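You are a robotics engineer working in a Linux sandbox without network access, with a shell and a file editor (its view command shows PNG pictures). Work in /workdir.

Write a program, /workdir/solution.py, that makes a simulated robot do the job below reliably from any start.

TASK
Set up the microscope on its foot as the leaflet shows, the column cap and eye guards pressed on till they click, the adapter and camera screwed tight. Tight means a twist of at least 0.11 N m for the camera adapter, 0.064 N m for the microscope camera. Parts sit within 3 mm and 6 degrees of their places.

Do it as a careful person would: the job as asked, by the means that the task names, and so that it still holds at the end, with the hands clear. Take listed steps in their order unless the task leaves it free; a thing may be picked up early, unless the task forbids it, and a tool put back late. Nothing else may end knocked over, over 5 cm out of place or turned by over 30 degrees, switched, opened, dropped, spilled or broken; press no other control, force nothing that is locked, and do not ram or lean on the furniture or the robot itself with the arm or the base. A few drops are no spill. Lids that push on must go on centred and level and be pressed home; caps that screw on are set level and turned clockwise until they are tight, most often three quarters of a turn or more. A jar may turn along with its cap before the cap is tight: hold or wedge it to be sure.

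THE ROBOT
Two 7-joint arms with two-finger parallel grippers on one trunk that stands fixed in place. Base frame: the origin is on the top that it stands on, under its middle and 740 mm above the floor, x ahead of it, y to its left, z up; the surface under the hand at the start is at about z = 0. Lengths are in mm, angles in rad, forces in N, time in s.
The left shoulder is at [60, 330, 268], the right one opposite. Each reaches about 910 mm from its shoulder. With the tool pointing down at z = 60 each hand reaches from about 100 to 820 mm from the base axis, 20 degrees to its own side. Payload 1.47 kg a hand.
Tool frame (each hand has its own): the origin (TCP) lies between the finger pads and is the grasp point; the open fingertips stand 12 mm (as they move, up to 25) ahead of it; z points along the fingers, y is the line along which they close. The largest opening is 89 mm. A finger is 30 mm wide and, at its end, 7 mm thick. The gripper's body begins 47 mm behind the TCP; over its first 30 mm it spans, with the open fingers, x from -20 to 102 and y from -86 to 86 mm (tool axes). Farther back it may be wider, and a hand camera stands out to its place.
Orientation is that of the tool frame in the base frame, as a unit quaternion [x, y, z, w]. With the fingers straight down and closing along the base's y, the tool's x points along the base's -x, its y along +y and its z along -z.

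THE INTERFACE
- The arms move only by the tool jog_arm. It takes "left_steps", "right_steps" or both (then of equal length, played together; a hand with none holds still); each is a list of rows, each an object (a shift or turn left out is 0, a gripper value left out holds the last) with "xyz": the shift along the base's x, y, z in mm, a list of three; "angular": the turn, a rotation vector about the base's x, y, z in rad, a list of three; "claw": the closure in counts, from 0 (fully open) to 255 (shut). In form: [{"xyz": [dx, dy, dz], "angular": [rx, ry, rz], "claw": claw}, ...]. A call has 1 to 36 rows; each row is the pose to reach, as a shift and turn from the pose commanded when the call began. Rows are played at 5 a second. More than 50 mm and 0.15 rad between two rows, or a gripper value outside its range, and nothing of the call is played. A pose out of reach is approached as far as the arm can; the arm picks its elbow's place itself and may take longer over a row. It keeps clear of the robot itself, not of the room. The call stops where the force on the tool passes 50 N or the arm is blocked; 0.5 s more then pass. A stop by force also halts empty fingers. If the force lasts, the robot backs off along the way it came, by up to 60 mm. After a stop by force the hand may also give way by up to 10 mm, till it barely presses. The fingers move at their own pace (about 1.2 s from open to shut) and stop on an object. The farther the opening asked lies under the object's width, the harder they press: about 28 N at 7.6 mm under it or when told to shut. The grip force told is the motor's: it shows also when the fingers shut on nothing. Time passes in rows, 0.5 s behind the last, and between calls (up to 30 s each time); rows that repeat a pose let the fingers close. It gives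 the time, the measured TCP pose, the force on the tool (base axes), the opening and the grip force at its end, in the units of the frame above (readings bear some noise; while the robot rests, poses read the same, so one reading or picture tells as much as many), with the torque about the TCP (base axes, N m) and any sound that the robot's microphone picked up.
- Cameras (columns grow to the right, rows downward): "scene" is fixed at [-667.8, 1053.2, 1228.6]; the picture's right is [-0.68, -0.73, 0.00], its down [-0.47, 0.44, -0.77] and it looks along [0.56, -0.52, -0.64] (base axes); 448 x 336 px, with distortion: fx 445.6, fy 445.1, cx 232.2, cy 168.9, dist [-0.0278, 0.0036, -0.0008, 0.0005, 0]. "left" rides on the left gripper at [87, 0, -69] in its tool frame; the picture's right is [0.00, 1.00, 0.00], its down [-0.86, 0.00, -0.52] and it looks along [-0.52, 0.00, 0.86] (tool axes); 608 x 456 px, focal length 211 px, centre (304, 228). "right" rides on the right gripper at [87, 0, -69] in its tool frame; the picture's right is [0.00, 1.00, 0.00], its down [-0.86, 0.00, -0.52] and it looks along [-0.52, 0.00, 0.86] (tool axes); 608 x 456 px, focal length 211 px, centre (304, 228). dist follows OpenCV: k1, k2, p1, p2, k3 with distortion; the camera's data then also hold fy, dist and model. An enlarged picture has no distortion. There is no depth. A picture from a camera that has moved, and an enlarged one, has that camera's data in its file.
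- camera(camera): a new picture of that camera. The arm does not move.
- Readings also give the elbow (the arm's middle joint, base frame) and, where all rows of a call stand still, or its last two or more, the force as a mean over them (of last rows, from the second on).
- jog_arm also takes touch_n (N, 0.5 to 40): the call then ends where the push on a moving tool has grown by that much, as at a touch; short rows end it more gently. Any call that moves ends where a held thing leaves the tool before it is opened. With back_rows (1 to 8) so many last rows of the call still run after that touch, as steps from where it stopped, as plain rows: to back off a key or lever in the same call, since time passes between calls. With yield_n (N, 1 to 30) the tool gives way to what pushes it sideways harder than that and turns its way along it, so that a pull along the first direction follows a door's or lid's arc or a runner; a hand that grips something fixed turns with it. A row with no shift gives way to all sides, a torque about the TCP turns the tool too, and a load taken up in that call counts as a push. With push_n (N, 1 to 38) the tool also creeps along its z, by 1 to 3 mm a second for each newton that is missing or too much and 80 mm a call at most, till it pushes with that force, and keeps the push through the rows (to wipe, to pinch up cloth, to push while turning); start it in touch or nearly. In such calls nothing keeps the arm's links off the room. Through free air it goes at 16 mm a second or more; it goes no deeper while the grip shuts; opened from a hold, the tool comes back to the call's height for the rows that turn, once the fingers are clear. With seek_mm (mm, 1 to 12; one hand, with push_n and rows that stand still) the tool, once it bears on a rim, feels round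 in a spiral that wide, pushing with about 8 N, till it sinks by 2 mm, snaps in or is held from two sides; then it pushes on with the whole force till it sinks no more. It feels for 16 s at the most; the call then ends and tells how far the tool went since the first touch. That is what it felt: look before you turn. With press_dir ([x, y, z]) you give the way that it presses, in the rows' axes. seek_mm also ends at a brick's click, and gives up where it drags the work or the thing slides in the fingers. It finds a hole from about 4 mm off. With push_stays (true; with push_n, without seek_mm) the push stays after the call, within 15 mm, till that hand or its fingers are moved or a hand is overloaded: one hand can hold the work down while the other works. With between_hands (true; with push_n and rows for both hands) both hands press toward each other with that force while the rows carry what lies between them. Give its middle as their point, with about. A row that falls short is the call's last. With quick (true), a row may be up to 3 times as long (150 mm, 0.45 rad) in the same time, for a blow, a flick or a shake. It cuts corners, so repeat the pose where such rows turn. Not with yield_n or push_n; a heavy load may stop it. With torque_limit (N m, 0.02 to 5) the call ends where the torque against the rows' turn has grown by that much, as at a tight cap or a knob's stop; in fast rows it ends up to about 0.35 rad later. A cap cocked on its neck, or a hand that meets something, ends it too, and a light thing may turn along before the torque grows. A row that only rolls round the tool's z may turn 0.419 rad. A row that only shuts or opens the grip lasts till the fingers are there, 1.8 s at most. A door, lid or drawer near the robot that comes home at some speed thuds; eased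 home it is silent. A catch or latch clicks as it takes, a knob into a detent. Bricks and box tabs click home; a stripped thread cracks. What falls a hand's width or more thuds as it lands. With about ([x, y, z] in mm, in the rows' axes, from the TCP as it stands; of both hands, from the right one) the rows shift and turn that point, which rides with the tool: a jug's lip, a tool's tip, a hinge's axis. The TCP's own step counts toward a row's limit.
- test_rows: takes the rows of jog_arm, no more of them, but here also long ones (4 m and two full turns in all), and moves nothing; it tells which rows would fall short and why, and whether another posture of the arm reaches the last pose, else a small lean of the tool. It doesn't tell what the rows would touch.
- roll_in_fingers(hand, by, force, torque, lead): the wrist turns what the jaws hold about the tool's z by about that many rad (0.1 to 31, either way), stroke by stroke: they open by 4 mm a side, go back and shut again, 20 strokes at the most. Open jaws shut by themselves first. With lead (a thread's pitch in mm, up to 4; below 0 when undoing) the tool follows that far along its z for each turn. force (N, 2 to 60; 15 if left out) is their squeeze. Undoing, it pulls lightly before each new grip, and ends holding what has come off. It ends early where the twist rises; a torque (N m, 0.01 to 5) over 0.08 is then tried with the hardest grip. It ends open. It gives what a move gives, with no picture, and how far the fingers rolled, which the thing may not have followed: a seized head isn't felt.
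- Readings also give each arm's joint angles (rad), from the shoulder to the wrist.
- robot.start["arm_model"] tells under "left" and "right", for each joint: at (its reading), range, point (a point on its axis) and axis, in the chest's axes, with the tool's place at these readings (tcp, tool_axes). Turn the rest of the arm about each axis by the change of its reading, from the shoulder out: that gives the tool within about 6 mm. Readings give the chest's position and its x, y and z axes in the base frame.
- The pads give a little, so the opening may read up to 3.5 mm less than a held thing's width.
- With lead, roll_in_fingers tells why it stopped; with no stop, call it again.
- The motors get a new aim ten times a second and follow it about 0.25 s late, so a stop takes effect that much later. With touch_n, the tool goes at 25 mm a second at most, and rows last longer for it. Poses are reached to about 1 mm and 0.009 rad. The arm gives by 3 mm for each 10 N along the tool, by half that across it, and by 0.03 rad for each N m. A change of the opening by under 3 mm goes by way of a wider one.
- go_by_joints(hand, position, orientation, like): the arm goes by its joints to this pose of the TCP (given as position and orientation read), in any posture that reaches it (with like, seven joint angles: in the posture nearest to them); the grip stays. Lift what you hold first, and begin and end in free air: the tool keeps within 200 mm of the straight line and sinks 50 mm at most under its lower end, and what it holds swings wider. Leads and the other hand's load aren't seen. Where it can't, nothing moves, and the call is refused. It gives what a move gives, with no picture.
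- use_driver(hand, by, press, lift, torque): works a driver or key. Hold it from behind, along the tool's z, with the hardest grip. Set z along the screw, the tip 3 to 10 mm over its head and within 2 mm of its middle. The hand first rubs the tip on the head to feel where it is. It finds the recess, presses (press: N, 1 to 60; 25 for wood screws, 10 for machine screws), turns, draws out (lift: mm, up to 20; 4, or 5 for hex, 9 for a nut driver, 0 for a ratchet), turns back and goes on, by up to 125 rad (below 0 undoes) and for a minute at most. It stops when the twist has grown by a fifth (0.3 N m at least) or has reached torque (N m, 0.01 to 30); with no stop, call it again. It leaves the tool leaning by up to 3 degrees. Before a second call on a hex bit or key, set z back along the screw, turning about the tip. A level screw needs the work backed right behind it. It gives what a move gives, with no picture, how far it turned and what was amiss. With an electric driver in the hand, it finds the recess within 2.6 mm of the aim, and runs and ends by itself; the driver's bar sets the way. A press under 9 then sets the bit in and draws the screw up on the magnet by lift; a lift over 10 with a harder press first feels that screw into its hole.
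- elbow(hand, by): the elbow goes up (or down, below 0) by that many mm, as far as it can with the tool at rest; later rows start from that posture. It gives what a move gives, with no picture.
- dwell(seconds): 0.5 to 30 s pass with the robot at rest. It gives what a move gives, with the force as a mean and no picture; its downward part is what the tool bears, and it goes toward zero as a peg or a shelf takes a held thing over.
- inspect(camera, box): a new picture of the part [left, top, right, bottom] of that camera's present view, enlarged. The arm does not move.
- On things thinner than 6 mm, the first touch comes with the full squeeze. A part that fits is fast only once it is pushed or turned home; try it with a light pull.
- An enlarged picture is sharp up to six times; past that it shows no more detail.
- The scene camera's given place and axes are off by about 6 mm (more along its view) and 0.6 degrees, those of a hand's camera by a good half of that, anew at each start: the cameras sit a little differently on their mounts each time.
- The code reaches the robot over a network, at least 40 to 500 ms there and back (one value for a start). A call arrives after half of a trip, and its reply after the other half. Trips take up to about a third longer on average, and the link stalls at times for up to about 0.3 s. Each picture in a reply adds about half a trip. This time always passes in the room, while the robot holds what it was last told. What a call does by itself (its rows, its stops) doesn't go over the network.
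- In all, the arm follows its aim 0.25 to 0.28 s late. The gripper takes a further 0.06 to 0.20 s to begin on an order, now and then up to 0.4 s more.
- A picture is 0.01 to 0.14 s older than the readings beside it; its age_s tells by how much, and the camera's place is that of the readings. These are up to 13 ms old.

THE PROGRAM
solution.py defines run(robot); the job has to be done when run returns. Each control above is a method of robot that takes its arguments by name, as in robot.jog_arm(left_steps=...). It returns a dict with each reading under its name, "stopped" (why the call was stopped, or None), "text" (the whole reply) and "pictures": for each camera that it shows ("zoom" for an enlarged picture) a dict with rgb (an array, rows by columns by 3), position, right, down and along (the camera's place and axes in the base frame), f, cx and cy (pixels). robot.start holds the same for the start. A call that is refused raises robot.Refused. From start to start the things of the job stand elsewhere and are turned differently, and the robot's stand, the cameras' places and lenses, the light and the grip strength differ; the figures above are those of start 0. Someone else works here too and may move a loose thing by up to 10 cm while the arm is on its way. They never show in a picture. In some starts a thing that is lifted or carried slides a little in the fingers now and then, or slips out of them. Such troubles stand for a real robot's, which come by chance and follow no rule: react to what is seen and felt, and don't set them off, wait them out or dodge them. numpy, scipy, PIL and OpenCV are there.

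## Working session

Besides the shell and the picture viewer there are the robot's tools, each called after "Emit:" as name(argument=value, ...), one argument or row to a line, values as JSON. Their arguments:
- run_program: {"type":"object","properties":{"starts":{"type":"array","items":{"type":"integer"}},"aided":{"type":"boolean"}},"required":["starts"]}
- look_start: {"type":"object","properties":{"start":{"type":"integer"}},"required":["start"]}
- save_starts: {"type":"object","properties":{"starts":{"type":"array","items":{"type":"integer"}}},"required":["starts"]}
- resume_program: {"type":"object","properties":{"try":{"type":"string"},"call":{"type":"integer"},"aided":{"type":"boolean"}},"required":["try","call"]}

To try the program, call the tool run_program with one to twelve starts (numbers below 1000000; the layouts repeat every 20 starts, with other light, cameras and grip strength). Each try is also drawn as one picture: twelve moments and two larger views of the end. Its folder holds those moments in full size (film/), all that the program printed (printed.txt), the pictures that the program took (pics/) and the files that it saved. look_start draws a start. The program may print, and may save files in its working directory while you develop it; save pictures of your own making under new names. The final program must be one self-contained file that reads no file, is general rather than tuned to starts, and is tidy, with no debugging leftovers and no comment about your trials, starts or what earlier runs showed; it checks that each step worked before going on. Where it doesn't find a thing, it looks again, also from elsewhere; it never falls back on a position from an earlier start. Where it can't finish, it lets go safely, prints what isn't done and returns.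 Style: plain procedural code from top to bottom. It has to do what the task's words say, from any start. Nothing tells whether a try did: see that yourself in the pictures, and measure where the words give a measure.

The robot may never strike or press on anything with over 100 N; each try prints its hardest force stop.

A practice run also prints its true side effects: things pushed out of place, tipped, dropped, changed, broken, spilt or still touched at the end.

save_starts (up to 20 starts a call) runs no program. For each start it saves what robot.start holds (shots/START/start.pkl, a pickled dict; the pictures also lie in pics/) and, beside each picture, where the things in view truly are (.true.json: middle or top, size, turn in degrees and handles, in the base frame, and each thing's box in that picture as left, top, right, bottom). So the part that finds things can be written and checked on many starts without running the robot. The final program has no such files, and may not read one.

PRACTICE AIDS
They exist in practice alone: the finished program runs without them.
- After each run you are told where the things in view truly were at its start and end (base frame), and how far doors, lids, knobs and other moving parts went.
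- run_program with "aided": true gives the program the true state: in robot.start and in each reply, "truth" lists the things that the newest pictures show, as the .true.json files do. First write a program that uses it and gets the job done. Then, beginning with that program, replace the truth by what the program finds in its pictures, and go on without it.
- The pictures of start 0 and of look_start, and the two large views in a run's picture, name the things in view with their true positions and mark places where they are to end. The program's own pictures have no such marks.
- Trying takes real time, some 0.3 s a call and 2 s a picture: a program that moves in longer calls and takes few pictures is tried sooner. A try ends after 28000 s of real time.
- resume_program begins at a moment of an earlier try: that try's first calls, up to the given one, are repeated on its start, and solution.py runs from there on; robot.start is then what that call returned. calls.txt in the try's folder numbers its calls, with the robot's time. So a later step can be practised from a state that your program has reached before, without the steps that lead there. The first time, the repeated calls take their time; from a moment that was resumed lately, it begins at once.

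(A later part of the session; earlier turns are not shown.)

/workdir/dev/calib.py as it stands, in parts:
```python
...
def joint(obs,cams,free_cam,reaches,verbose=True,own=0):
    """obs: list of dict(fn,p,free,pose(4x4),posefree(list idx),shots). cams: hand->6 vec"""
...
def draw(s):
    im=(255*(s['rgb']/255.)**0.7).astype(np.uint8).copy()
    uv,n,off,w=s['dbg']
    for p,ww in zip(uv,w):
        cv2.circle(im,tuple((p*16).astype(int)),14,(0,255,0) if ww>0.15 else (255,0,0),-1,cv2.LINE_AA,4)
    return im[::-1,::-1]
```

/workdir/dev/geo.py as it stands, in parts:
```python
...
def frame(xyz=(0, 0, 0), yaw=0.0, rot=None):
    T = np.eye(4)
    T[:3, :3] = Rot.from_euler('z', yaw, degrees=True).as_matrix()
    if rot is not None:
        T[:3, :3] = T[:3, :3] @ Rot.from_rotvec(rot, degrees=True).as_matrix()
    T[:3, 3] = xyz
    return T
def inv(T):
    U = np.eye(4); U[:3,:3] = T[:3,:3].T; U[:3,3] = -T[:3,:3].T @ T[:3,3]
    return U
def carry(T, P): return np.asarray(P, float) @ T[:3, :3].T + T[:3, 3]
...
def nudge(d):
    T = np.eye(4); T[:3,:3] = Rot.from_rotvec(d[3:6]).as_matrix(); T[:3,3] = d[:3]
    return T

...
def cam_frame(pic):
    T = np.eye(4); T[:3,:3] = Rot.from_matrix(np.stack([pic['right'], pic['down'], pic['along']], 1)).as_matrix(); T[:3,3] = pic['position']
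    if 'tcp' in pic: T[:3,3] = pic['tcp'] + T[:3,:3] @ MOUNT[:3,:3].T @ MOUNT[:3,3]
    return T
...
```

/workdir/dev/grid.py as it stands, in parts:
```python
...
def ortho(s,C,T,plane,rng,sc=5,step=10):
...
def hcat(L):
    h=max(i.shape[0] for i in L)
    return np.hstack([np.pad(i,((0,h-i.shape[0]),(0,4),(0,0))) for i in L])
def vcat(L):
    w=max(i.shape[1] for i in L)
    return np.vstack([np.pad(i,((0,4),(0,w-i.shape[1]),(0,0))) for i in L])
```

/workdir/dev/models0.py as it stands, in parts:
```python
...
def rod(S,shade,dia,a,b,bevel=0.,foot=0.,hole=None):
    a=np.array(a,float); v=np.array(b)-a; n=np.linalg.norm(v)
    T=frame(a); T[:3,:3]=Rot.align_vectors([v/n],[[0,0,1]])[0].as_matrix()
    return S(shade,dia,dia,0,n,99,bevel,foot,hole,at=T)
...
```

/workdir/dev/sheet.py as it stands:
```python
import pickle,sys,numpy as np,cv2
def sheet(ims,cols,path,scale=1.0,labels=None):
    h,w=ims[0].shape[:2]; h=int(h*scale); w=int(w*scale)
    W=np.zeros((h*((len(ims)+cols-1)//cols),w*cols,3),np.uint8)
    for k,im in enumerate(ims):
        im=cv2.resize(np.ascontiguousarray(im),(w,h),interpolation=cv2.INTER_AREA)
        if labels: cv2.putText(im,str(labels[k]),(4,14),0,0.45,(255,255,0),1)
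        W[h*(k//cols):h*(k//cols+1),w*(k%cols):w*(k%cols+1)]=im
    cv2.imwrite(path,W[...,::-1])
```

```bash
cd /workdir && cat >> dev/models0.py <<'E'
def head(p,S):
    a=np.radians(p.ang); ax=np.array([0,-np.sin(a),np.cos(a)])
    L=[S('black',p.bw,p.bd,0,p.bh,p.br),S('white',p.w,p.y1-p.y0,p.bh,p.h,p.r,p.b,p.f,at=frame((0,(p.y0+p.y1)/2,0))),
       S('metal',p.pd,p.pd,p.h,p.ph,99,p.pb,0,at=frame((0,p.py,0))),S('black',p.pi,p.pi,p.ph,p.ph+.2,99,at=frame((0,p.py,0)))]
    for s in (1,-1):
        M=np.array([s*p.tx,p.my,p.mz])
        L+=[rod(S,'black',p.td,M-ax*p.tl,M,0,0,(p.ti,p.ti,99,p.tlead,20)),rod(S,'white',p.cd,M-ax*p.cl,M-ax*p.tl,p.cb,p.cf)]
    return L
P_head=dict(bw=54,bd=54,bh=15,br=3,w=54,y0=-27,y1=43,h=47,r=6,b=3,f=2,pd=21,ph=56,pb=1,py=22,pi=15,ang=35,tx=32,my=-41,mz=61,tl=22,td=31,ti=22,tlead=1.5,cd=36,cl=43,cb=2.5,cf=2.5)
def camera(p,S):
    return [S('black',p.cd,p.cd,0,p.z0),S('blue',p.w,p.w,p.z0,p.z1,p.r,p.b,p.f)]
P_camera=dict(cd=32,z0=8,w=46,z1=40,r=5,b=1.5,f=1.5)
E
cat > dev/c8.py <<'E'
from calib import *
from models0 import *
S=pickle.load(open('runs/006_start0/shots.pkl','rb'))
cams=pickle.load(open('dev/cams0.pkl','rb'))
sh=[s for s in S if s['tag'][0]==9 and s['tag'][1]!='wide']
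T=frame((443,-68,0),63)@frame((0,4,0))
def tf(p,q):
    T=frame(p); T[:3,:3]=Rot.from_quat(q).as_matrix(); return T
H=[s for s in pickle.load(open('runs/009_start0/shots.pkl','rb')) if s['tag'][0]=='head']
for s in H: s['held']=tf(*s['holder'])@inv(tf(*s['grasp']))
p=dict(P_head)
obs=[dict(fn=head,p=p,free=[],pose=T,posefree=[0,1,5],shots=sh,share='h'),dict(fn=head,p=p,free=[],pose=T.copy(),posefree=[0,1,2,3,4,5],shots=H,share='h')]
obs[1]['p']=dict(p)
joint(obs,cams,[],[5,4,3])
for o in obs: o['free']=[k for k in p if k not in('br','f','bd')]
joint(obs,cams,[],[3,3,2,2,1.5,1.5,1,1,.7,.7,.5,.5],own=30)
sheet([draw(s) for s in sh+H],3,'v/o.png',1)
E
python dev/c8.py
```

```text
head [438.43 -65.98   0.  ] [62.79  0.    0.  ] {} [0.81 0.78 0.83 0.77 0.7 ]
head [ 4.3815e+02 -6.5690e+01  2.0000e-02] [ 6.282e+01 -2.000e-02  1.100e-01] {} [0.89 0.83 0.83 0.6 ]
head [439.01 -66.51   0.  ] [62.74  0.    0.  ] {'bw': 53.61, 'bh': 15.23, 'w': 54.07, 'y0': -27.2, 'y1': 44.87, 'h': 47.79, 'r': 6.91, 'b': 3.87, 'pd': 18.79, 'ph': 54.78, 'pb': 1.54, 'py': 22.88, 'pi': 15.68, 'ang': 35.04, 'tx': 31.03, 'my': -40.44, 'mz': 60.43, 'tl': 22.87, 'td': 31.79, 'ti': 23.56, 'tlead': 1.49, 'cd': 38.06, 'cl': 44.03, 'cb': 2.78, 'cf': 3.01} [0.12 0.12 0.14 0.11 0.11]
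head [ 4.3894e+02 -6.6190e+01 -2.0000e-02] [62.76  0.    0.08] {'bw': 53.61, 'bh': 15.23, 'w': 54.07, 'y0': -27.2, 'y1': 44.87, 'h': 47.79, 'r': 6.91, 'b': 3.87, 'pd': 18.79, 'ph': 54.78, 'pb': 1.54, 'py': 22.88, 'pi': 15.68, 'ang': 35.04, 'tx': 31.03, 'my': -40.44, 'mz': 60.43, 'tl': 22.87, 'td': 31.79, 'ti': 23.56, 'tlead': 1.49, 'cd': 38.06, 'cl': 44.03, 'cb': 2.78, 'cf': 3.01} [0.13 0.11 0.16 0.15]
```

View /workdir/v/o.png

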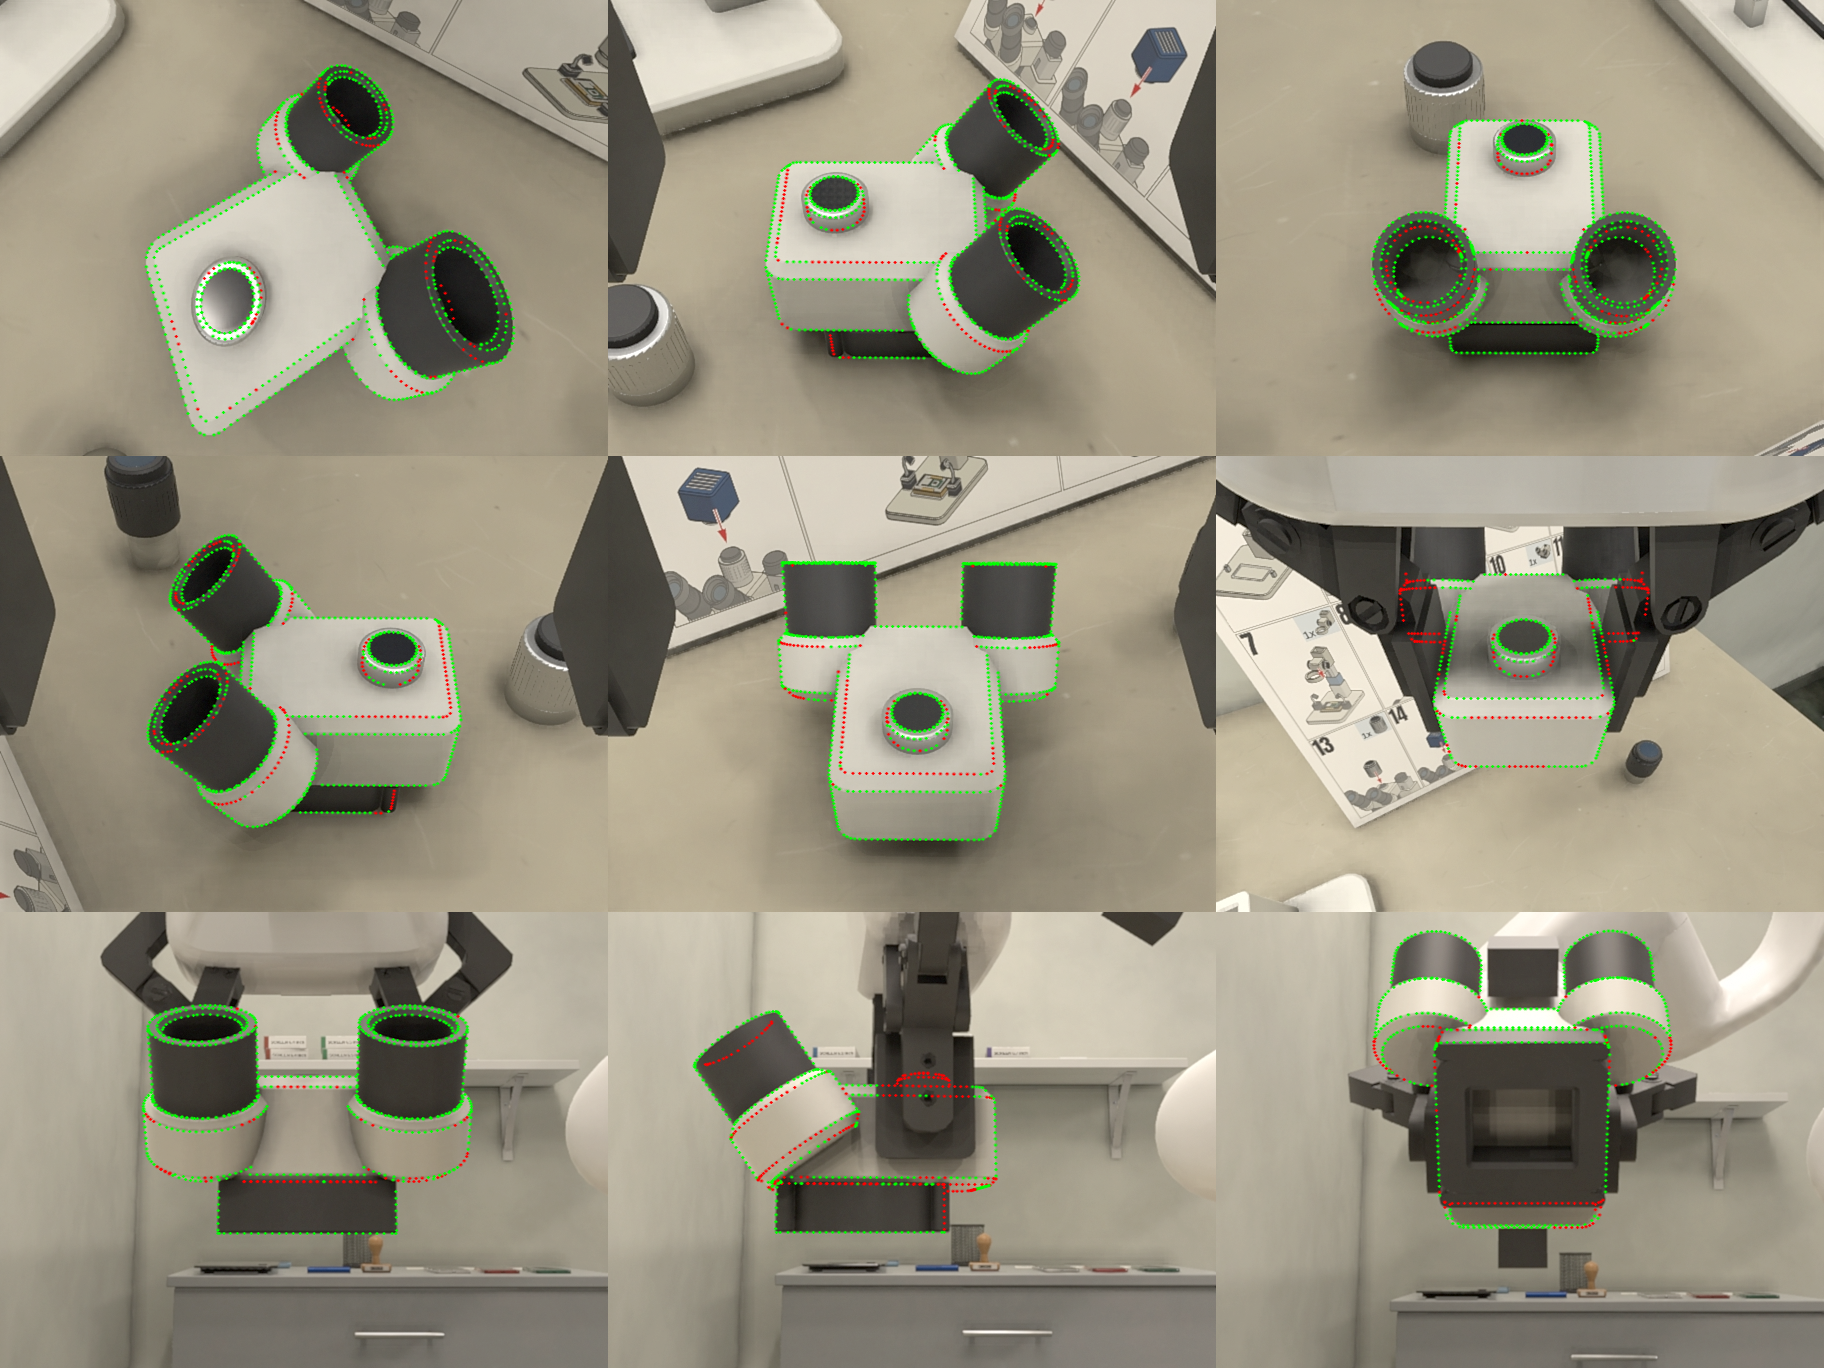

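```bash
cd /workdir && cat >> dev/c8.py <<'E'
s=H[3]; C=cam_frame(s)@nudge(s['own'])@nudge(cams[s['hand']]); T=s['held']@obs[1]['pose']
a=ortho(s,C,T,lambda a,b:(a,b,a*0),(-35,35,-35,35),10,5)
s=H[2]; C=cam_frame(s)@nudge(s['own'])@nudge(cams[s['hand']]); T=s['held']@obs[1]['pose']
sg=np.sign(carry(inv(T),C[:3,3])[0])
b=ortho(s,C,T,lambda a,b:(a*0+sg*27,a,b),(-35,50,-10,60),10,5)
sh=[s for s in S if s['tag'][0]==16]
cv2.imwrite('v/o.png',vcat([hcat([a,b]),hcat([cv2.resize(s['rgb'],None,fx=.42,fy=.42,interpolation=cv2.INTER_AREA) for s in sh])])[...,::-1])
E
python dev/c8.py >/dev/null; python - <<'E'
import pickle,json,glob,numpy as np
s=pickle.load(open('/workdir/shots/0/start.pkl','rb'))
print(s.keys()); print(json.dumps(s['arm_model']))
for i in range(20):
    s=pickle.load(open(f'/workdir/shots/{i}/start.pkl','rb'))
    print(i,{k:(round(p['f'],1),p['cx'],p['cy'],p.get('dist')) for k,p in s['pictures'].items() if k!='scene'},s['chest position'],np.round(s['left_position']),np.round(s['right_position']),s['left_orientation'],s['right_orientation'])
E
```

```text
dict_keys(['stopped', 'text', 'time', 'left_position', 'left_orientation', 'left_ft_force', 'left_wrist_torque', 'left_finger_gap', 'left_grasp_force', 'left_joint angles', 'left_elbow', 'right_position', 'right_orientation', 'right_ft_force', 'right_wrist_torque', 'right_finger_gap', 'right_grasp_force', 'right_joint angles', 'right_elbow', 'chest position', 'chest axes', 'pictures', 'arm_model'])
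{"left": {"at": [-0.88715, -0.80425, 0.43825, 2.25531, 0.31137, 1.63764, 2.59007], "range": [[-3.05433, 3.05433], [-2.02458, 2.05949], [-3.05433, 3.05433], [-0.05236, 3.15905], [-3.05433, 3.05433], [-1.65806, 3.10669], [-3.05433, 3.05433]], "point": [[60.0, 330.0, 0.0], [60.0, 330.0, 0.0], [-73.3, 166.4, 203.3], [-35.2, 177.9, 237.5], [264.1, 334.1, 334.0], [264.1, 334.1, 334.0], [328.9, 373.9, 237.0]], "axis": [[0.0, 0.0, -1.0], [-0.7753, 0.6316, 0.0], [0.455, 0.5585, -0.6936], [-0.5162, 0.8001, 0.3057], [-0.8499, -0.5227, -0.0668], [-0.5239, 0.8518, -0.0001], [0.0, 0.0001, 1.0]], "slides": [false, false, false, false, false, false, false], "tcp": [328.9, 373.9, 87.2], "tool_axes": [[-1.0, 0.0, 0.0], [0.0, 1.0, -0.0001], [0.0, -0.0001, -1.0]]}, "right": {"at": [0.73007, 0.318, 0.08447, 1.49627, -0.02723, 1.32854, -2.32478], "range": [[-3.05433, 3.05433], [-2.02458, 2.05949], [-3.05433, 3.05433], [-0.05236, 3.15905], [-3.05433, 3.05433], [-1.65806, 3.10669], [-3.05433, 3.05433]], "point": [[60.0, -330.0, 0.0], [60.0, -330.0, 0.0], [128.3, -268.9, 278.3], [162.3, -232.5, 262.0], [404.2, 22.0, 255.0], [404.2, 22.0, 255.0], [456.2, 77.4, 158.0]], "axis": [[0.0, 0.0, 1.0], [-0.6669, 0.7451, 0.0], [0.233, 0.2085, 0.9499], [-0.7242, 0.6891, 0.0264], [0.6646, 0.7076, -0.2399], [-0.7289, 0.6846, 0.0], [0.0, 0.0, -1.0]], "slides": [false, false, false, false, false, false, false], "tcp": [456.3, 77.4, 8.2], "tool_axes": [[-1.0, 0.0, 0.0], [0.0, 1.0, 0.0], [0.0, 0.0, -1.0]]}}
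0 {'right': (211.4, 304.0, 228.0, None), 'left': (211.4, 304.0, 228.0, None)} [0.1, -0.0, 267.9] [329. 374. 355.] [456.  77. 276.] [0.0, 1.0, 0.0, 0.0] [0.0, 1.0, 0.0, 0.0]
1 {'right': (211.4, 304.0, 228.0, None), 'left': (211.4, 304.0, 228.0, None)} [-0.2, -0.1, 267.9] [408. 218. 253.] [384. -75. 302.] [-0.001, 1.0, 0.0, 0.001] [0.0, 1.0, 0.0, 0.0]
2 {'right': (211.4, 304.0, 228.0, None), 'left': (211.4, 304.0, 228.0, None)} [-0.0, 0.1, 268.0] [462.  28. 256.] [ 440. -451.  292.] [0.0, 1.0, 0.0, 0.0] [-0.001, 1.0, 0.0, 0.001]
3 {'right': (211.4, 304.0, 228.0, None), 'left': (211.4, 304.0, 228.0, None)} [0.1, 0.1, 268.1] [364. 458. 308.] [463.  -6. 329.] [0.0, 1.0, 0.0, 0.0] [0.0, 1.0, 0.0, 0.0]
4 {'right': (211.4, 304.0, 228.0, None), 'left': (211.4, 304.0, 228.0, None)} [-0.1, 0.1, 268.0] [385.  74. 354.] [ 402. -230.  306.] [0.0, 1.0, 0.0, 0.0] [0.0, 1.0, 0.0, 0.0]
5 {'right': (211.4, 304.0, 228.0, None), 'left': (211.4, 304.0, 228.0, None)} [0.1, 0.0, 268.1] [504. -24. 295.] [  68. -730.  351.] [0.0, 1.0, 0.0, 0.0] [0.0, 1.0, 0.0, 0.0]
6 {'right': (211.4, 304.0, 228.0, None), 'left': (211.4, 304.0, 228.0, None)} [-0.0, -0.1, 268.1] [427. 179. 250.] [ 362. -149.  330.] [0.0, 1.0, 0.0, 0.0] [0.0, 1.0, 0.0, 0.0]
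7 {'right': (211.4, 304.0, 228.0, None), 'left': (211.4, 304.0, 228.0, None)} [0.1, -0.1, 268.1] [436. 154. 248.] [ 410. -215.  292.] [-0.001, 1.0, 0.0, 0.0] [0.0, 1.0, 0.0, 0.001]
8 {'right': (211.4, 304.0, 228.0, None), 'left': (211.4, 304.0, 228.0, None)} [-0.1, 0.0, 268.0] [388.  52. 281.] [ 409. -477.  252.] [0.0, 1.0, 0.0, 0.0] [0.0, 1.0, 0.0, 0.0]
9 {'right': (211.4, 304.0, 228.0, None), 'left': (211.4, 304.0, 228.0, None)} [-0.1, -0.1, 268.0] [406. 222. 309.] [ 375. -111.  320.] [-0.001, 1.0, 0.0, 0.001] [0.0, 1.0, 0.0, 0.0]
10 {'right': (211.4, 304.0, 228.0, None), 'left': (211.4, 304.0, 228.0, None)} [-0.1, -0.1, 268.0] [399. 235. 270.] [457. -75. 260.] [-0.001, 1.0, 0.0, 0.001] [0.0, 1.0, 0.0, 0.0]
11 {'right': (211.4, 304.0, 228.0, None), 'left': (211.4, 304.0, 228.0, None)} [0.0, -0.1, 267.9] [390. -39. 308.] [ 374. -536.  356.] [0.0, 1.0, 0.0, 0.0] [0.0, 1.0, 0.0, 0.0]
12 {'right': (211.4, 304.0, 228.0, None), 'left': (211.4, 304.0, 228.0, None)} [-0.1, 0.1, 268.0] [420. 194. 258.] [ 434. -160.  265.] [0.0, 1.0, 0.0, 0.0] [0.0, 1.0, 0.0, 0.0]
13 {'right': (211.4, 304.0, 228.0, None), 'left': (211.4, 304.0, 228.0, None)} [-0.0, 0.1, 268.2] [490. 393. 255.] [457. -74. 274.] [0.0, 1.0, 0.0, 0.0] [0.0, 1.0, -0.001, 0.0]
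14 {'right': (211.4, 304.0, 228.0, None), 'left': (211.4, 304.0, 228.0, None)} [0.0, 0.1, 268.1] [433. 163. 285.] [ 393. -245.  314.] [0.0, 1.0, 0.0, 0.0] [0.0, 1.0, 0.0, 0.0]
15 {'right': (211.4, 304.0, 228.0, None), 'left': (211.4, 304.0, 228.0, None)} [-0.1, 0.1, 268.0] [459. -58. 226.] [ 550. -330.  226.] [0.0, 1.0, 0.0, 0.0] [0.001, 1.0, 0.0, 0.001]
16 {'right': (211.4, 304.0, 228.0, None), 'left': (211.4, 304.0, 228.0, None)} [-0.1, 0.0, 267.9] [454. -89. 247.] [  69. -730.  356.] [0.0, 1.0, 0.0, 0.0] [0.0, 1.0, 0.0, 0.0]
17 {'right': (211.4, 304.0, 228.0, None), 'left': (211.4, 304.0, 228.0, None)} [0.0, 0.0, 267.8] [368. 280. 316.] [458. -63. 270.] [0.0, 1.0, 0.0, 0.0] [0.0, 1.0, 0.0, 0.0]
18 {'right': (211.4, 304.0, 228.0, None), 'left': (211.4, 304.0, 228.0, None)} [-0.0, 0.0, 267.9] [366. 284. 324.] [387. -58. 307.] [0.0, 1.0, 0.0, 0.0] [0.0, 1.0, 0.0, 0.0]
19 {'right': (211.4, 304.0, 228.0, None), 'left': (211.4, 304.0, 228.0, None)} [0.0, 0.1, 268.0] [408. 219. 285.] [382. -84. 311.] [-0.001, 1.0, 0.0, 0.0] [0.0, 1.0, 0.0, 0.0]
```

View /workdir/v/o.png

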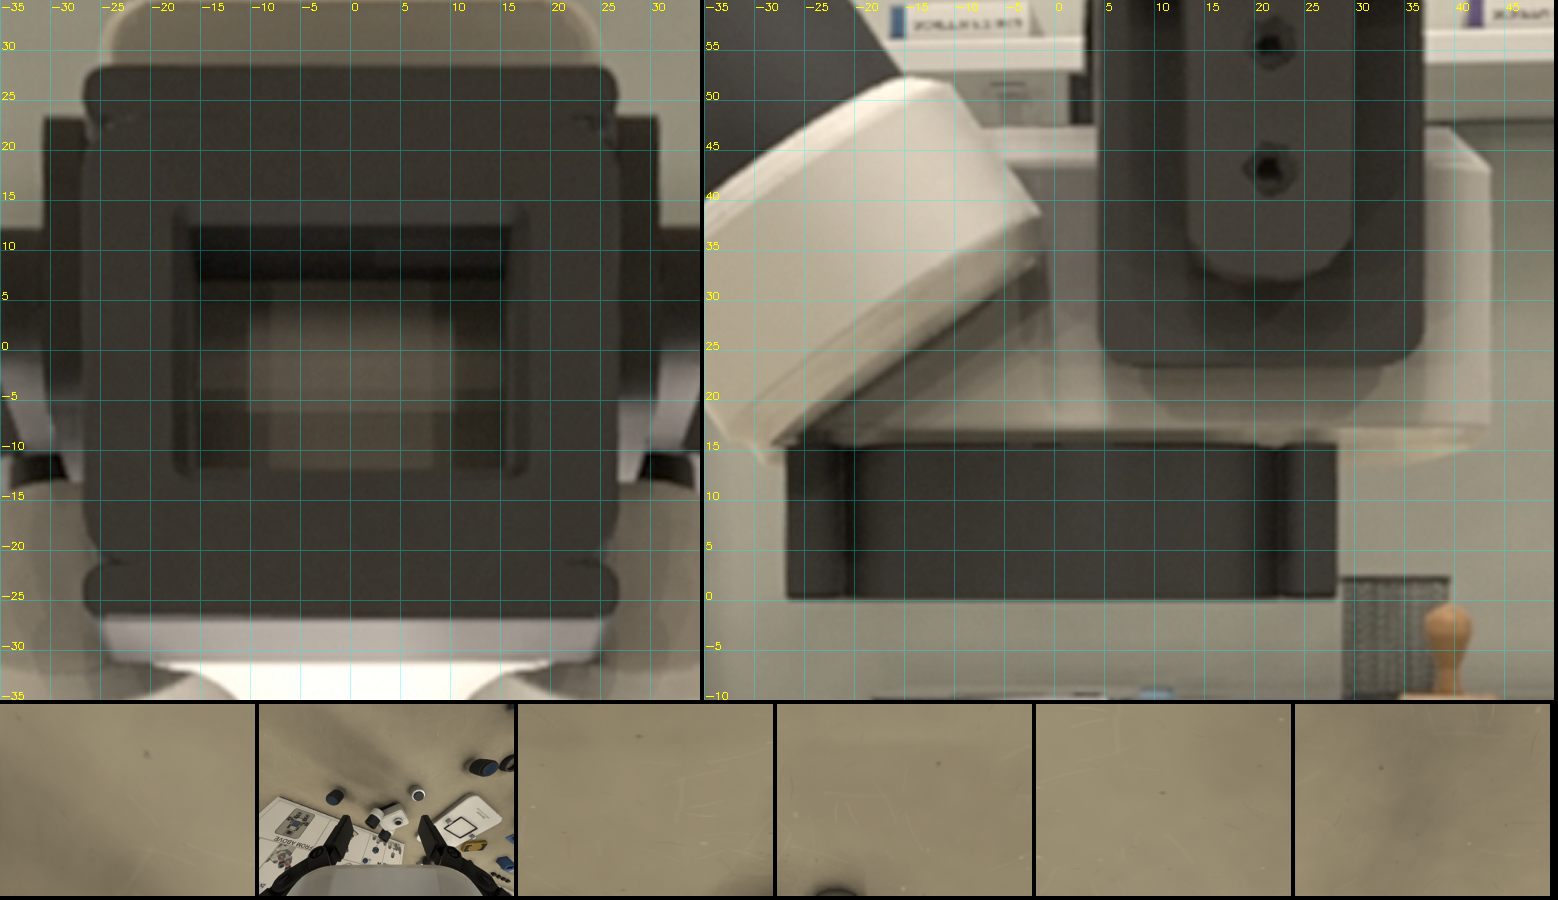

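```bash
cd /workdir
python - <<'E'
import json,glob,numpy as np,collections
L={}
for i in range(20):
    d={}
    for f in glob.glob(f'shots/{i}/pics/*.true.json'):
        for t in json.load(open(f))['things']:
            d[(t['name'],tuple(t.get('centre',t.get('top',[0,0,0]))))]=t
    L[i]=list(d.values())
names=collections.defaultdict(list)
for i,l in L.items():
    for t in l: names[t['name']].append((i,t))
for n,l in names.items():
    c=np.array([t.get('centre',[0,0,0]) for i,t in l])
    print(n,len(l),l[0][1].get('size'),'x',c[:,0].min(),c[:,0].max(),'y',c[:,1].min(),c[:,1].max())
import pickle; pickle.dump(L,open('dev/layouts.pkl','wb'))
E
```

```text
microscope foot 20 [164.0, 220.0, 78.0] x 177.0 425.0 y -344.0 194.0
board clamp 20 [80.0, 54.0, 15.0] x 122.0 591.0 y -303.0 443.0
practice board 18 [52.0, 30.0, 3.0] x 172.0 272.0 y -95.0 405.0
spot lamp 39 [40.0, 32.0, 69.0] x 134.0 632.0 y -173.0 565.0
microscope column 20 [36.0, 26.0, 194.0] x 46.0 638.0 y -186.0 571.0
spacer sleeve 20 [47.0, 37.0, 36.0] x 113.0 633.0 y -251.0 538.0
focus bracket 20 [76.0, 148.0, 64.0] x 208.0 655.0 y -108.0 438.0
zoom body 19 [74.0, 56.0, 96.0] x 150.0 503.0 y -641.0 190.0
prism head 20 [100.0, 98.0, 70.0] x 313.0 466.0 y -523.0 -28.0
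microscope eyepiece 39 [30.0, 30.0, 49.0] x -50.0 501.0 y -740.0 97.0
column cap 19 [30.0, 30.0, 14.0] x 117.0 641.0 y -276.0 461.0
eye guard 39 [35.0, 35.0, 14.0] x 82.0 498.0 y -683.0 85.0
camera adapter 19 [32.0, 32.0, 35.0] x 121.0 439.0 y -731.0 -53.0
microscope camera 6 [46.0, 46.0, 40.0] x 251.0 482.0 y -392.0 -60.0
leaflet 1 [420.0, 193.0, 265.0] x 647.0 647.0 y -141.0 -141.0
lid 1 [95.0, 97.0, 16.0] x 621.0 621.0 y 530.0 530.0
```

```bash
cd /workdir && mkdir -p src && cat > src/10_geometry.py <<'E'
import itertools

import cv2
import numpy as np
from scipy.spatial.transform import Rotation


# ------------------------------------------------------------------ frames

def frame(x=0., y=0., z=0., yaw=0., pitch=0., roll=0.):
    """A pose as a 4 x 4 matrix, from mm and degrees."""
    T = np.eye(4)
    T[:3, :3] = Rotation.from_euler('ZYX', [yaw, pitch, roll], degrees=True).as_matrix()
    T[:3, 3] = x, y, z
    return T


def nudge(step):
    """A pose from a shift and a rotation vector."""
    T = np.eye(4)
    T[:3, :3] = cv2.Rodrigues(np.array(step[3:6], float))[0]
    T[:3, 3] = step[:3]
    return T


def turn_of(T):
    return Rotation.from_matrix(T[:3, :3]).as_rotvec()


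def inv(T):
    return np.linalg.inv(T)


def carry(T, points):
    return np.asarray(points, float) @ T[:3, :3].T + T[:3, 3]


def shifted(T, by):
    U = T.copy()
    U[:3, 3] += by
    return U


def norm(v):
    return np.linalg.norm(v, axis=-1)


def unit(v):
    return v / (norm(v)[..., None] + 1e-12)


def apart(A, B):
    """Distance in mm and angle in degrees between two poses."""
    return norm(A[:3, 3] - B[:3, 3]), np.degrees(norm(turn_of(inv(A) @ B)))

E
cat > src/40_arms.py <<'E'

# ------------------------------------------------------------------ arms

HANDS = ('left', 'right')
SIDE = {'left': 1, 'right': -1}
readings = {}       # the newest value of each reading
aims = {}           # the pose commanded to each hand


def measured(hand):
    T = np.eye(4)
    T[:3, :3] = Rotation.from_quat(readings[hand + '_orientation']).as_matrix()
    T[:3, 3] = readings[hand + '_position']
    return T


def shoulder(hand):
    return np.add(readings['arm_model'][hand]['point'][0], readings['chest position'])


def hanging(x, y, z, yaw):
    """The tool pointing down, with its camera looking toward yaw."""
    return frame(x, y, z, yaw, 180)


def around(hand, bearing, radius, z):
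    """The tool pointing down at a bearing from its shoulder, with the wrist in mid range."""
    x, y, _ = carry(frame(*shoulder(hand), yaw=bearing), [radius, 0, 0])
    return hanging(x, y, z, bearing + 180)


def kinematics(hand, joints):
    """The tool's pose at these joint angles, and its Jacobian."""
    arm = readings['arm_model'][hand]
    T = shifted(np.eye(4), readings['chest position'])
    axes, points = [], []
    for angle, point, axis in zip(joints - arm['at'], arm['point'], arm['axis']):
        axes.append(T[:3, :3] @ axis)
        points.append(carry(T, point))
        joint = nudge(np.append(point, np.multiply(axis, angle)))
        joint[:3, 3] -= joint[:3, :3] @ point
        T = T @ joint
    tool = shifted(np.eye(4), arm['tcp'])
    tool[:3, :3] = np.transpose(arm['tool_axes'])
    T = T @ tool
    return T, np.hstack([np.cross(axes, T[:3, 3] - points) / 300, axes]).T


def posture(hand, T):
    """Joint angles that reach a pose with the elbow up, or None."""
    offset = T[:3, 3] - 247 * T[:3, 2] - shoulder(hand)
    joints = np.array([-SIDE[hand] * np.arctan2(offset[1], offset[0]), 0, 0, 1.3, 0, 1.3, 0])
    spin = kinematics(hand, joints)[0][:3, :2].T @ T[:3, :2]
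    joints[6] = -SIDE[hand] * np.arctan2(spin[1, 0] - spin[0, 1], spin[0, 0] + spin[1, 1])
    for _ in range(25):
        U, J = kinematics(hand, joints)
        error = np.append((T[:3, 3] - U[:3, 3]) / 300, cv2.Rodrigues(T[:3, :3] @ U[:3, :3].T)[0])
        if norm(error) < 0.003:
            joints[6] = (joints[6] + np.pi) % (2 * np.pi) - np.pi
            return joints
        J[:, 2] = 0
        step = J.T @ np.linalg.solve(J @ J.T + 1e-3 * np.eye(6), error)
        joints = joints + step / max(1, 2 * np.abs(step).max())
    return None


def strain(hand, T):
    """How awkward a pose is for an arm: near 0 when easy, infinite when out of reach."""
    joints = posture(hand, T)
    if joints is None:
        return np.inf
    low, high = np.transpose(readings['arm_model'][hand]['range'])
    room = np.minimum(joints - low, high - joints) - [1., .1, 0, .25, .3, .1, .25]
    room = np.append(room, [2.6 - joints[3], joints[5] - 0.1])
    return np.inf if room.min() < 0 else float(np.sum(np.maximum(0, 1 - room / 0.6) ** 2))


def line(A, B, pace=45.):
    """Poses from A (left out) to B, one a row."""
    distance, angle = apart(A, B)
    count = int(max(distance / pace, angle / 7.5)) + 1
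    step = np.append(inv(A)[:3] @ B[:, 3], turn_of(inv(A) @ B))
    return [A @ nudge(step * (k + 1) / count) for k in range(count)]


def arc(hand, A, B):
    """Poses from A to B round the shoulder, turning the way that the last joint allows."""
    centre = shoulder(hand)
    (ax, ay, az), (bx, by, bz) = A[:3, 3] - centre, B[:3, 3] - centre
    start, swing = np.arctan2(ay, ax), np.arctan2(by, bx) - np.arctan2(ay, ax)
    goal = posture(hand, B)
    roll = 0 if goal is None else goal[6] - readings[hand + '_joint angles'][6]
    yaw = np.degrees(swing + SIDE[hand] * roll)
    rest = turn_of(inv(A) @ frame(yaw=-yaw) @ B)
    ra, rb = np.hypot(ax, ay), np.hypot(bx, by)
    length = norm([swing * max(ra, rb), rb - ra, bz - az])
    count = int(max(length / 45, (abs(yaw) + np.degrees(norm(rest))) / 7.5)) + 1
    poses = []
    for s in np.linspace(0, 1, count + 1)[1:]:
        T = frame(yaw=yaw * s) @ A @ nudge(np.append([0, 0, 0], rest * s))
        radius, bearing = ra + (rb - ra) * s, start + swing * s
        T[:3, 3] = centre + [radius * np.cos(bearing), radius * np.sin(bearing), az + (bz - az) * s]
        poses.append(T)
    return poses


def rows_for(hand, poses, gap=None):
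    start = aims[hand]
    rows = [{'xyz': (T[:3, 3] - start[:3, 3]).tolist(), 'angular': turn_of(T @ inv(start)).tolist()}
            for T in poses]
    if gap is not None:
        for row in rows:
            row['claw'] = int(np.clip(round(255 * (1 - gap / 89)), 0, 255))
    return rows


def play(robot, hand, poses, gap=None, **options):
    """Plays poses as rows. True if the hand got to the last one without a stop."""
    for first in range(0, len(poses), 20):
        chunk = poses[first:first + 20]
        readings.update(robot.jog_arm(**{hand + '_steps': rows_for(hand, chunk, gap)}, **options))
        distance, angle = apart(chunk[-1], measured(hand))
        if readings['stopped'] or distance > 4 or angle > 2:
            aims[hand] = measured(hand)
            return False
        aims[hand] = chunk[-1]
    return True

E
cat > dev/hook.py <<'E'

# ---- dev hook
import pickle as _pk, time as _tm, traceback as _tb, builtins as _bi
class _Rec:
    def __init__(s, robot):
        s._r = robot; s.start = robot.start; s.Refused = robot.Refused; s.n = 0
        s.f = open('calls.pkl', 'wb'); _pk.dump(('start', {}, s._pack(robot.start)), s.f)
    def _pack(s, r):
        r = dict(r)
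        if r.get('pictures'):
            r['pictures'] = {k: {**p, 'rgb': cv2.imencode('.png', p['rgb'])[1]} for k, p in r['pictures'].items()}
        return r
    def __getattr__(s, name):
        def call(**k):
            s.n += 1
            try: r = getattr(s._r, name)(**k)
            except s.Refused as e:
                _pk.dump((name, k, ('refused', str(e))), s.f); s.f.flush(); note('REFUSED', name, e); raise
            _pk.dump((name, k, s._pack(r)), s.f); s.f.flush()
            return r
        return call
_log = []; _rec = []
def note(*a):
    def f(x):
        if isinstance(x, np.ndarray) and x.shape == (4, 4):
            return str(np.round(x[:3, 3], 1).tolist()) + str(np.round(Rotation.from_matrix(x[:3, :3]).as_euler('ZYX', degrees=True), 1).tolist())
        if isinstance(x, (np.ndarray, float, np.floating)): return str(np.round(np.asarray(x, float), 2).tolist())
        if isinstance(x, (tuple, list)): return '(' + ' '.join(map(f, x)) + ')'
        return str(x)
    _log[0].write('%d t%.0f ' % (_rec[0].n if _rec else 0, readings.get('time', 0)) + ' '.join(map(f, a)) + '\n'); _log[0].flush()
_run = run
def run(robot):
    _log[:] = [open('log.txt', 'w')]; _rec[:] = [_Rec(robot)]; t = _tm.time(); c = _tm.process_time()
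    try: _run(_rec[0])
    except Exception: note(_tb.format_exc()); print(_tb.format_exc()[-600:])
    note('END real %.0f cpu %.0f' % (_tm.time() - t, _tm.process_time() - c))
E
cat > dev/t_survey.py <<'E'

def run(robot):
    readings.update(robot.start)
    for h in HANDS: aims[h] = measured(h)
    def go(h, T):
        up = aims[h].copy(); up[2, 3] = max(up[2, 3], 320)
        ok = play(robot, h, line(aims[h], up) + arc(h, up, T) + [T])
        note(h, ok, T, readings['stopped'], measured(h), np.array(readings[h + '_joint angles']), posture(h, T), strain(h, T))
    for h in HANDS: go(h, around(h, SIDE[h] * 65, 340, 340))
    for h in HANDS:
        for b, r in ((60, 400), (10, 540), (-25, 540), (-50, 400), (-5, 340)):
            go(h, around(h, SIDE[h] * b, r, 320))
            robot.camera(camera=h)
        go(h, around(h, SIDE[h] * 65, 340, 340))
E
cat src/10_geometry.py src/40_arms.py dev/t_survey.py dev/hook.py > solution.py
python - <<'E'
import pickle,time,numpy as np
exec(open('/workdir/solution.py').read())
readings.update(pickle.load(open('/workdir/shots/0/start.pkl','rb')))
for h in HANDS:
    print(np.round(posture(h,measured(h)),2),readings[h+'_joint angles'])
    for r in (150,200,250,300,400,500,600,650,700):
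        t=time.time(); print(r,[ (z,round(strain(h,around(h,20,r,z)),2)) for z in (20,100,200,300,400)],np.round(posture(h,around(h,20,r,20)),2),round(time.time()-t,3))
E
```

```text
[-0.16 -0.69  0.    2.27 -0.    1.56  2.98] [-0.887, -0.805, 0.438, 2.255, 0.311, 1.637, 2.59]
150 [(20, inf), (100, inf), (200, inf), (300, inf), (400, 0.21)] [-0.35 -0.89  0.    3.38 -0.    0.65 -0.  ] 0.029
200 [(20, inf), (100, inf), (200, inf), (300, 1.12), (400, 0.15)] [-0.35 -0.44  0.    3.2  -0.    0.38 -0.  ] 0.026
250 [(20, inf), (100, inf), (200, inf), (300, 0.76), (400, 0.07)] [-0.35 -0.21  0.    3.02 -0.    0.33 -0.  ] 0.023
300 [(20, inf), (100, inf), (200, inf), (300, 0.43), (400, 0.01)] [-0.35 -0.06  0.    2.86 -0.    0.34 -0.  ] 0.024
400 [(20, 1.03), (100, 0.7), (200, 0.32), (300, 0.04), (400, 0.0)] [-0.35  0.2   0.    2.51 -0.    0.43 -0.  ] 0.025
500 [(20, 0.08), (100, 0.03), (200, 0.0), (300, 0.0), (400, 0.0)] [-0.35  0.44  0.    2.13 -0.    0.58 -0.  ] 0.023
600 [(20, 0.0), (100, 0.0), (200, 0.0), (300, 0.0), (400, 0.13)] [-0.35  0.7   0.    1.67 -0.    0.77 -0.  ] 0.028
650 [(20, 0.0), (100, 0.0), (200, 0.0), (300, 0.0), (400, inf)] [-0.35  0.86  0.    1.37 -0.    0.9  -0.  ] 0.046
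700 [(20, 0.0), (100, 0.0), (200, 0.3), (300, inf), (400, inf)] [-0.35  1.09  0.    0.96 -0.    1.09 -0.  ] 0.062
[ 0.8   0.32  0.    1.5  -0.    1.33 -2.34] [0.73, 0.318, 0.084, 1.496, -0.028, 1.328, -2.325]
150 [(20, inf), (100, inf), (200, inf), (300, inf), (400, 0.21)] [ 0.35 -0.89  0.    3.38 -0.    0.65 -0.  ] 0.034
200 [(20, inf), (100, inf), (200, inf), (300, 1.11), (400, 0.15)] [ 0.35 -0.43  0.    3.19 -0.    0.38 -0.  ] 0.032
250 [(20, inf), (100, inf), (200, inf), (300, 0.76), (400, 0.07)] [ 0.35 -0.21  0.    3.02 -0.    0.33 -0.  ] 0.021
300 [(20, inf), (100, inf), (200, inf), (300, 0.42), (400, 0.01)] [ 0.35 -0.06  0.    2.85 -0.    0.34 -0.  ] 0.02
400 [(20, 1.02), (100, 0.7), (200, 0.32), (300, 0.03), (400, 0.0)] [ 0.35  0.2   0.    2.51 -0.    0.44 -0.  ] 0.02
500 [(20, 0.08), (100, 0.03), (200, 0.0), (300, 0.0), (400, 0.0)] [ 0.35  0.44  0.    2.12 -0.    0.58 -0.  ] 0.027
600 [(20, 0.0), (100, 0.0), (200, 0.0), (300, 0.0), (400, 0.14)] [ 0.35  0.7   0.    1.67  0.    0.77 -0.  ] 0.035
650 [(20, 0.0), (100, 0.0), (200, 0.0), (300, 0.0), (400, inf)] [ 0.35  0.87  0.    1.37  0.    0.9  -0.  ] 0.04
700 [(20, 0.0), (100, 0.0), (200, 0.31), (300, inf), (400, inf)] [ 0.35  1.09  0.    0.96  0.    1.09 -0.  ] 0.066
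```

```bash
cd /workdir && sed -i 's/\[2.6 - joints\[3\], joints\[5\] - 0.1\]/joints[5] - 0.1/' src/40_arms.py && cat src/10_geometry.py src/40_arms.py dev/t_survey.py dev/hook.py > solution.py
```

```text
(no output)
```

Emit:
run_program(
  starts=[1,2,5],
)

```text
start 1: the program ran to its end; ended at 51 s after 26 calls; force stops 0; side effects: none; picture: runs/010_start1/film.png
truly, at the start (base frame, mm): microscope foot middle [367.0, 47.0, 39.0], turned -97.0 degrees; board clamp middle [196.0, 210.0, 8.0], turned 140.0 degrees; practice board middle [272.0, 305.0, 14.0], turned -90.0 degrees; spot lamp middle [564.0, 246.0, 34.0], turned -134.0 degrees; spot lamp middle [140.0, 450.0, 34.0], turned 11.0 degrees; microscope column middle [477.0, 260.0, 97.0], turned 168.0 degrees; spacer sleeve middle [536.0, 148.0, 18.0], turned 9.0 degrees; focus bracket middle [374.0, 378.0, 32.0], turned -175.0 degrees; zoom body middle [369.0, -380.0, 48.0], turned 74.0 degrees; prism head middle [436.0, -167.0, 35.0], turned -80.0 degrees; microscope eyepiece middle [177.0, -97.0, 25.0], turned 124.0 degrees; microscope eyepiece middle [340.0, -196.0, 25.0], turned -80.0 degrees; column cap middle [458.0, 461.0, 7.0], turned -38.0 degrees; eye guard middle [304.0, -113.0, 7.0], turned 99.0 degrees; eye guard middle [437.0, -291.0, 7.0], turned -20.0 degrees; camera adapter middle [260.0, -374.0, 18.0], turned 116.0 degrees
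truly, at the end (base frame, mm): microscope foot middle [367.0, 47.0, 39.0], turned -97.0 degrees; board clamp middle [196.0, 210.0, 8.0], turned 140.0 degrees; practice board middle [272.0, 305.0, 14.0], turned -90.0 degrees; spot lamp middle [564.0, 246.0, 34.0], turned -134.0 degrees; spot lamp middle [140.0, 450.0, 34.0], turned 11.0 degrees; microscope column middle [477.0, 260.0, 97.0], turned 168.0 degrees; spacer sleeve middle [536.0, 148.0, 18.0], turned 9.0 degrees; focus bracket middle [374.0, 378.0, 32.0], turned -175.0 degrees; zoom body middle [369.0, -380.0, 48.0], turned 74.0 degrees; prism head middle [436.0, -167.0, 35.0], turned -80.0 degrees; microscope eyepiece middle [177.0, -97.0, 25.0], turned 124.0 degrees; microscope eyepiece middle [340.0, -196.0, 25.0], turned -80.0 degrees; column cap middle [458.0, 461.0, 7.0], turned -38.0 degrees; eye guard middle [304.0, -113.0, 7.0], turned 99.0 degrees; eye guard middle [437.0, -291.0, 7.0], turned -20.0 degrees; camera adapter middle [260.0, -374.0, 18.0], turned 116.0 degrees

start 2: the program ran to its end; ended at 47 s after 25 calls; force stops 2, the hardest at 50 N; side effects: none; picture: runs/010_start2/film.png
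truly, at the start (base frame, mm): microscope foot middle [177.0, -130.0, 39.0], turned 15.0 degrees; board clamp middle [334.0, -71.0, 8.0], turned 80.0 degrees; spot lamp middle [393.0, 102.0, 34.0], turned 20.0 degrees; spot lamp middle [409.0, 228.0, 34.0], turned 97.0 degrees; microscope column middle [286.0, 124.0, 97.0], turned -2.0 degrees; spacer sleeve middle [116.0, 194.0, 18.0], turned 169.0 degrees; focus bracket middle [599.0, -10.0, 32.0], turned 102.0 degrees; zoom body middle [503.0, -140.0, 48.0], turned 151.0 degrees; prism head middle [421.0, -433.0, 35.0], turned 92.0 degrees; microscope eyepiece middle [90.0, -444.0, 25.0], turned -53.0 degrees; microscope eyepiece middle [403.0, -329.0, 25.0], turned -172.0 degrees; column cap middle [476.0, 48.0, 7.0], turned 106.0 degrees; eye guard middle [400.0, -597.0, 7.0], turned 120.0 degrees; eye guard middle [226.0, -306.0, 7.0], turned -115.0 degrees; camera adapter middle [337.0, -410.0, 18.0], turned 179.0 degrees; microscope camera middle [381.0, -252.0, 20.0], turned 34.0 degrees
truly, at the end (base frame, mm): microscope foot middle [177.0, -130.0, 39.0], turned 15.0 degrees; board clamp middle [334.0, -71.0, 8.0], turned 80.0 degrees; practice board middle [222.0, 55.0, 14.0], turned -90.0 degrees; spot lamp middle [393.0, 102.0, 34.0], turned 20.0 degrees; spot lamp middle [409.0, 228.0, 34.0], turned 97.0 degrees; microscope column middle [286.0, 124.0, 97.0], turned -2.0 degrees; spacer sleeve middle [116.0, 194.0, 18.0], turned 169.0 degrees; focus bracket middle [599.0, -10.0, 32.0], turned 102.0 degrees; zoom body middle [503.0, -140.0, 48.0], turned 151.0 degrees; prism head middle [421.0, -433.0, 35.0], turned 92.0 degrees; microscope eyepiece middle [90.0, -444.0, 25.0], turned -53.0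 degrees; microscope eyepiece middle [403.0, -329.0, 25.0], turned -172.0 degrees; column cap middle [476.0, 48.0, 7.0], turned 106.0 degrees; eye guard middle [400.0, -597.0, 7.0], turned 120.0 degrees; eye guard middle [226.0, -306.0, 7.0], turned -115.0 degrees; camera adapter middle [337.0, -410.0, 18.0], turned 179.0 degrees

start 5: the program ran to its end; ended at 50 s after 25 calls; force stops 0; side effects: none; picture: runs/010_start5/film.png
truly, at the start (base frame, mm): microscope foot middle [402.0, -344.0, 39.0], turned -92.0 degrees; board clamp middle [214.0, -303.0, 8.0], turned -125.0 degrees; practice board middle [272.0, -95.0, 14.0], turned -90.0 degrees; spot lamp middle [351.0, -47.0, 34.0], turned 138.0 degrees; spot lamp middle [433.0, 58.0, 34.0], turned -163.0 degrees; microscope column middle [383.0, -186.0, 97.0], turned -40.0 degrees; spacer sleeve middle [166.0, -86.0, 18.0], turned 153.0 degrees; focus bracket middle [553.0, -94.0, 32.0], turned 83.0 degrees; zoom body middle [395.0, -641.0, 48.0], turned -41.0 degrees; prism head middle [421.0, -523.0, 35.0], turned 172.0 degrees; microscope eyepiece middle [414.0, -740.0, 25.0], turned -54.0 degrees; microscope eyepiece middle [220.0, -515.0, 25.0], turned 4.0 degrees; column cap middle [641.0, -276.0, 7.0], turned -68.0 degrees; eye guard middle [255.0, -571.0, 7.0], turned 127.0 degrees; eye guard middle [156.0, -416.0, 7.0], turned -143.0 degrees; camera adapter middle [121.0, -578.0, 18.0], turned 166.0 degrees
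truly, at the end (base frame, mm): microscope foot middle [402.0, -344.0, 39.0], turned -92.0 degrees; board clamp middle [214.0, -303.0, 8.0], turned -125.0 degrees; practice board middle [272.0, -95.0, 14.0], turned -90.0 degrees; spot lamp middle [351.0, -47.0, 34.0], turned 138.0 degrees; spot lamp middle [433.0, 58.0, 34.0], turned -163.0 degrees; microscope column middle [383.0, -186.0, 97.0], turned -40.0 degrees; spacer sleeve middle [166.0, -86.0, 18.0], turned 153.0 degrees; focus bracket middle [553.0, -94.0, 32.0], turned 83.0 degrees; zoom body middle [395.0, -641.0, 48.0], turned -41.0 degrees; prism head middle [421.0, -523.0, 35.0], turned 172.0 degrees; microscope eyepiece middle [414.0, -740.0, 25.0], turned -54.0 degrees; microscope eyepiece middle [220.0, -515.0, 25.0], turned 4.0 degrees; column cap middle [641.0, -276.0, 7.0], turned -68.0 degrees; eye guard middle [255.0, -571.0, 7.0], turned 127.0 degrees; eye guard middle [156.0, -416.0, 7.0], turned -143.0 degrees; camera adapter middle [121.0, -578.0, 18.0], turned 166.0 degrees
```

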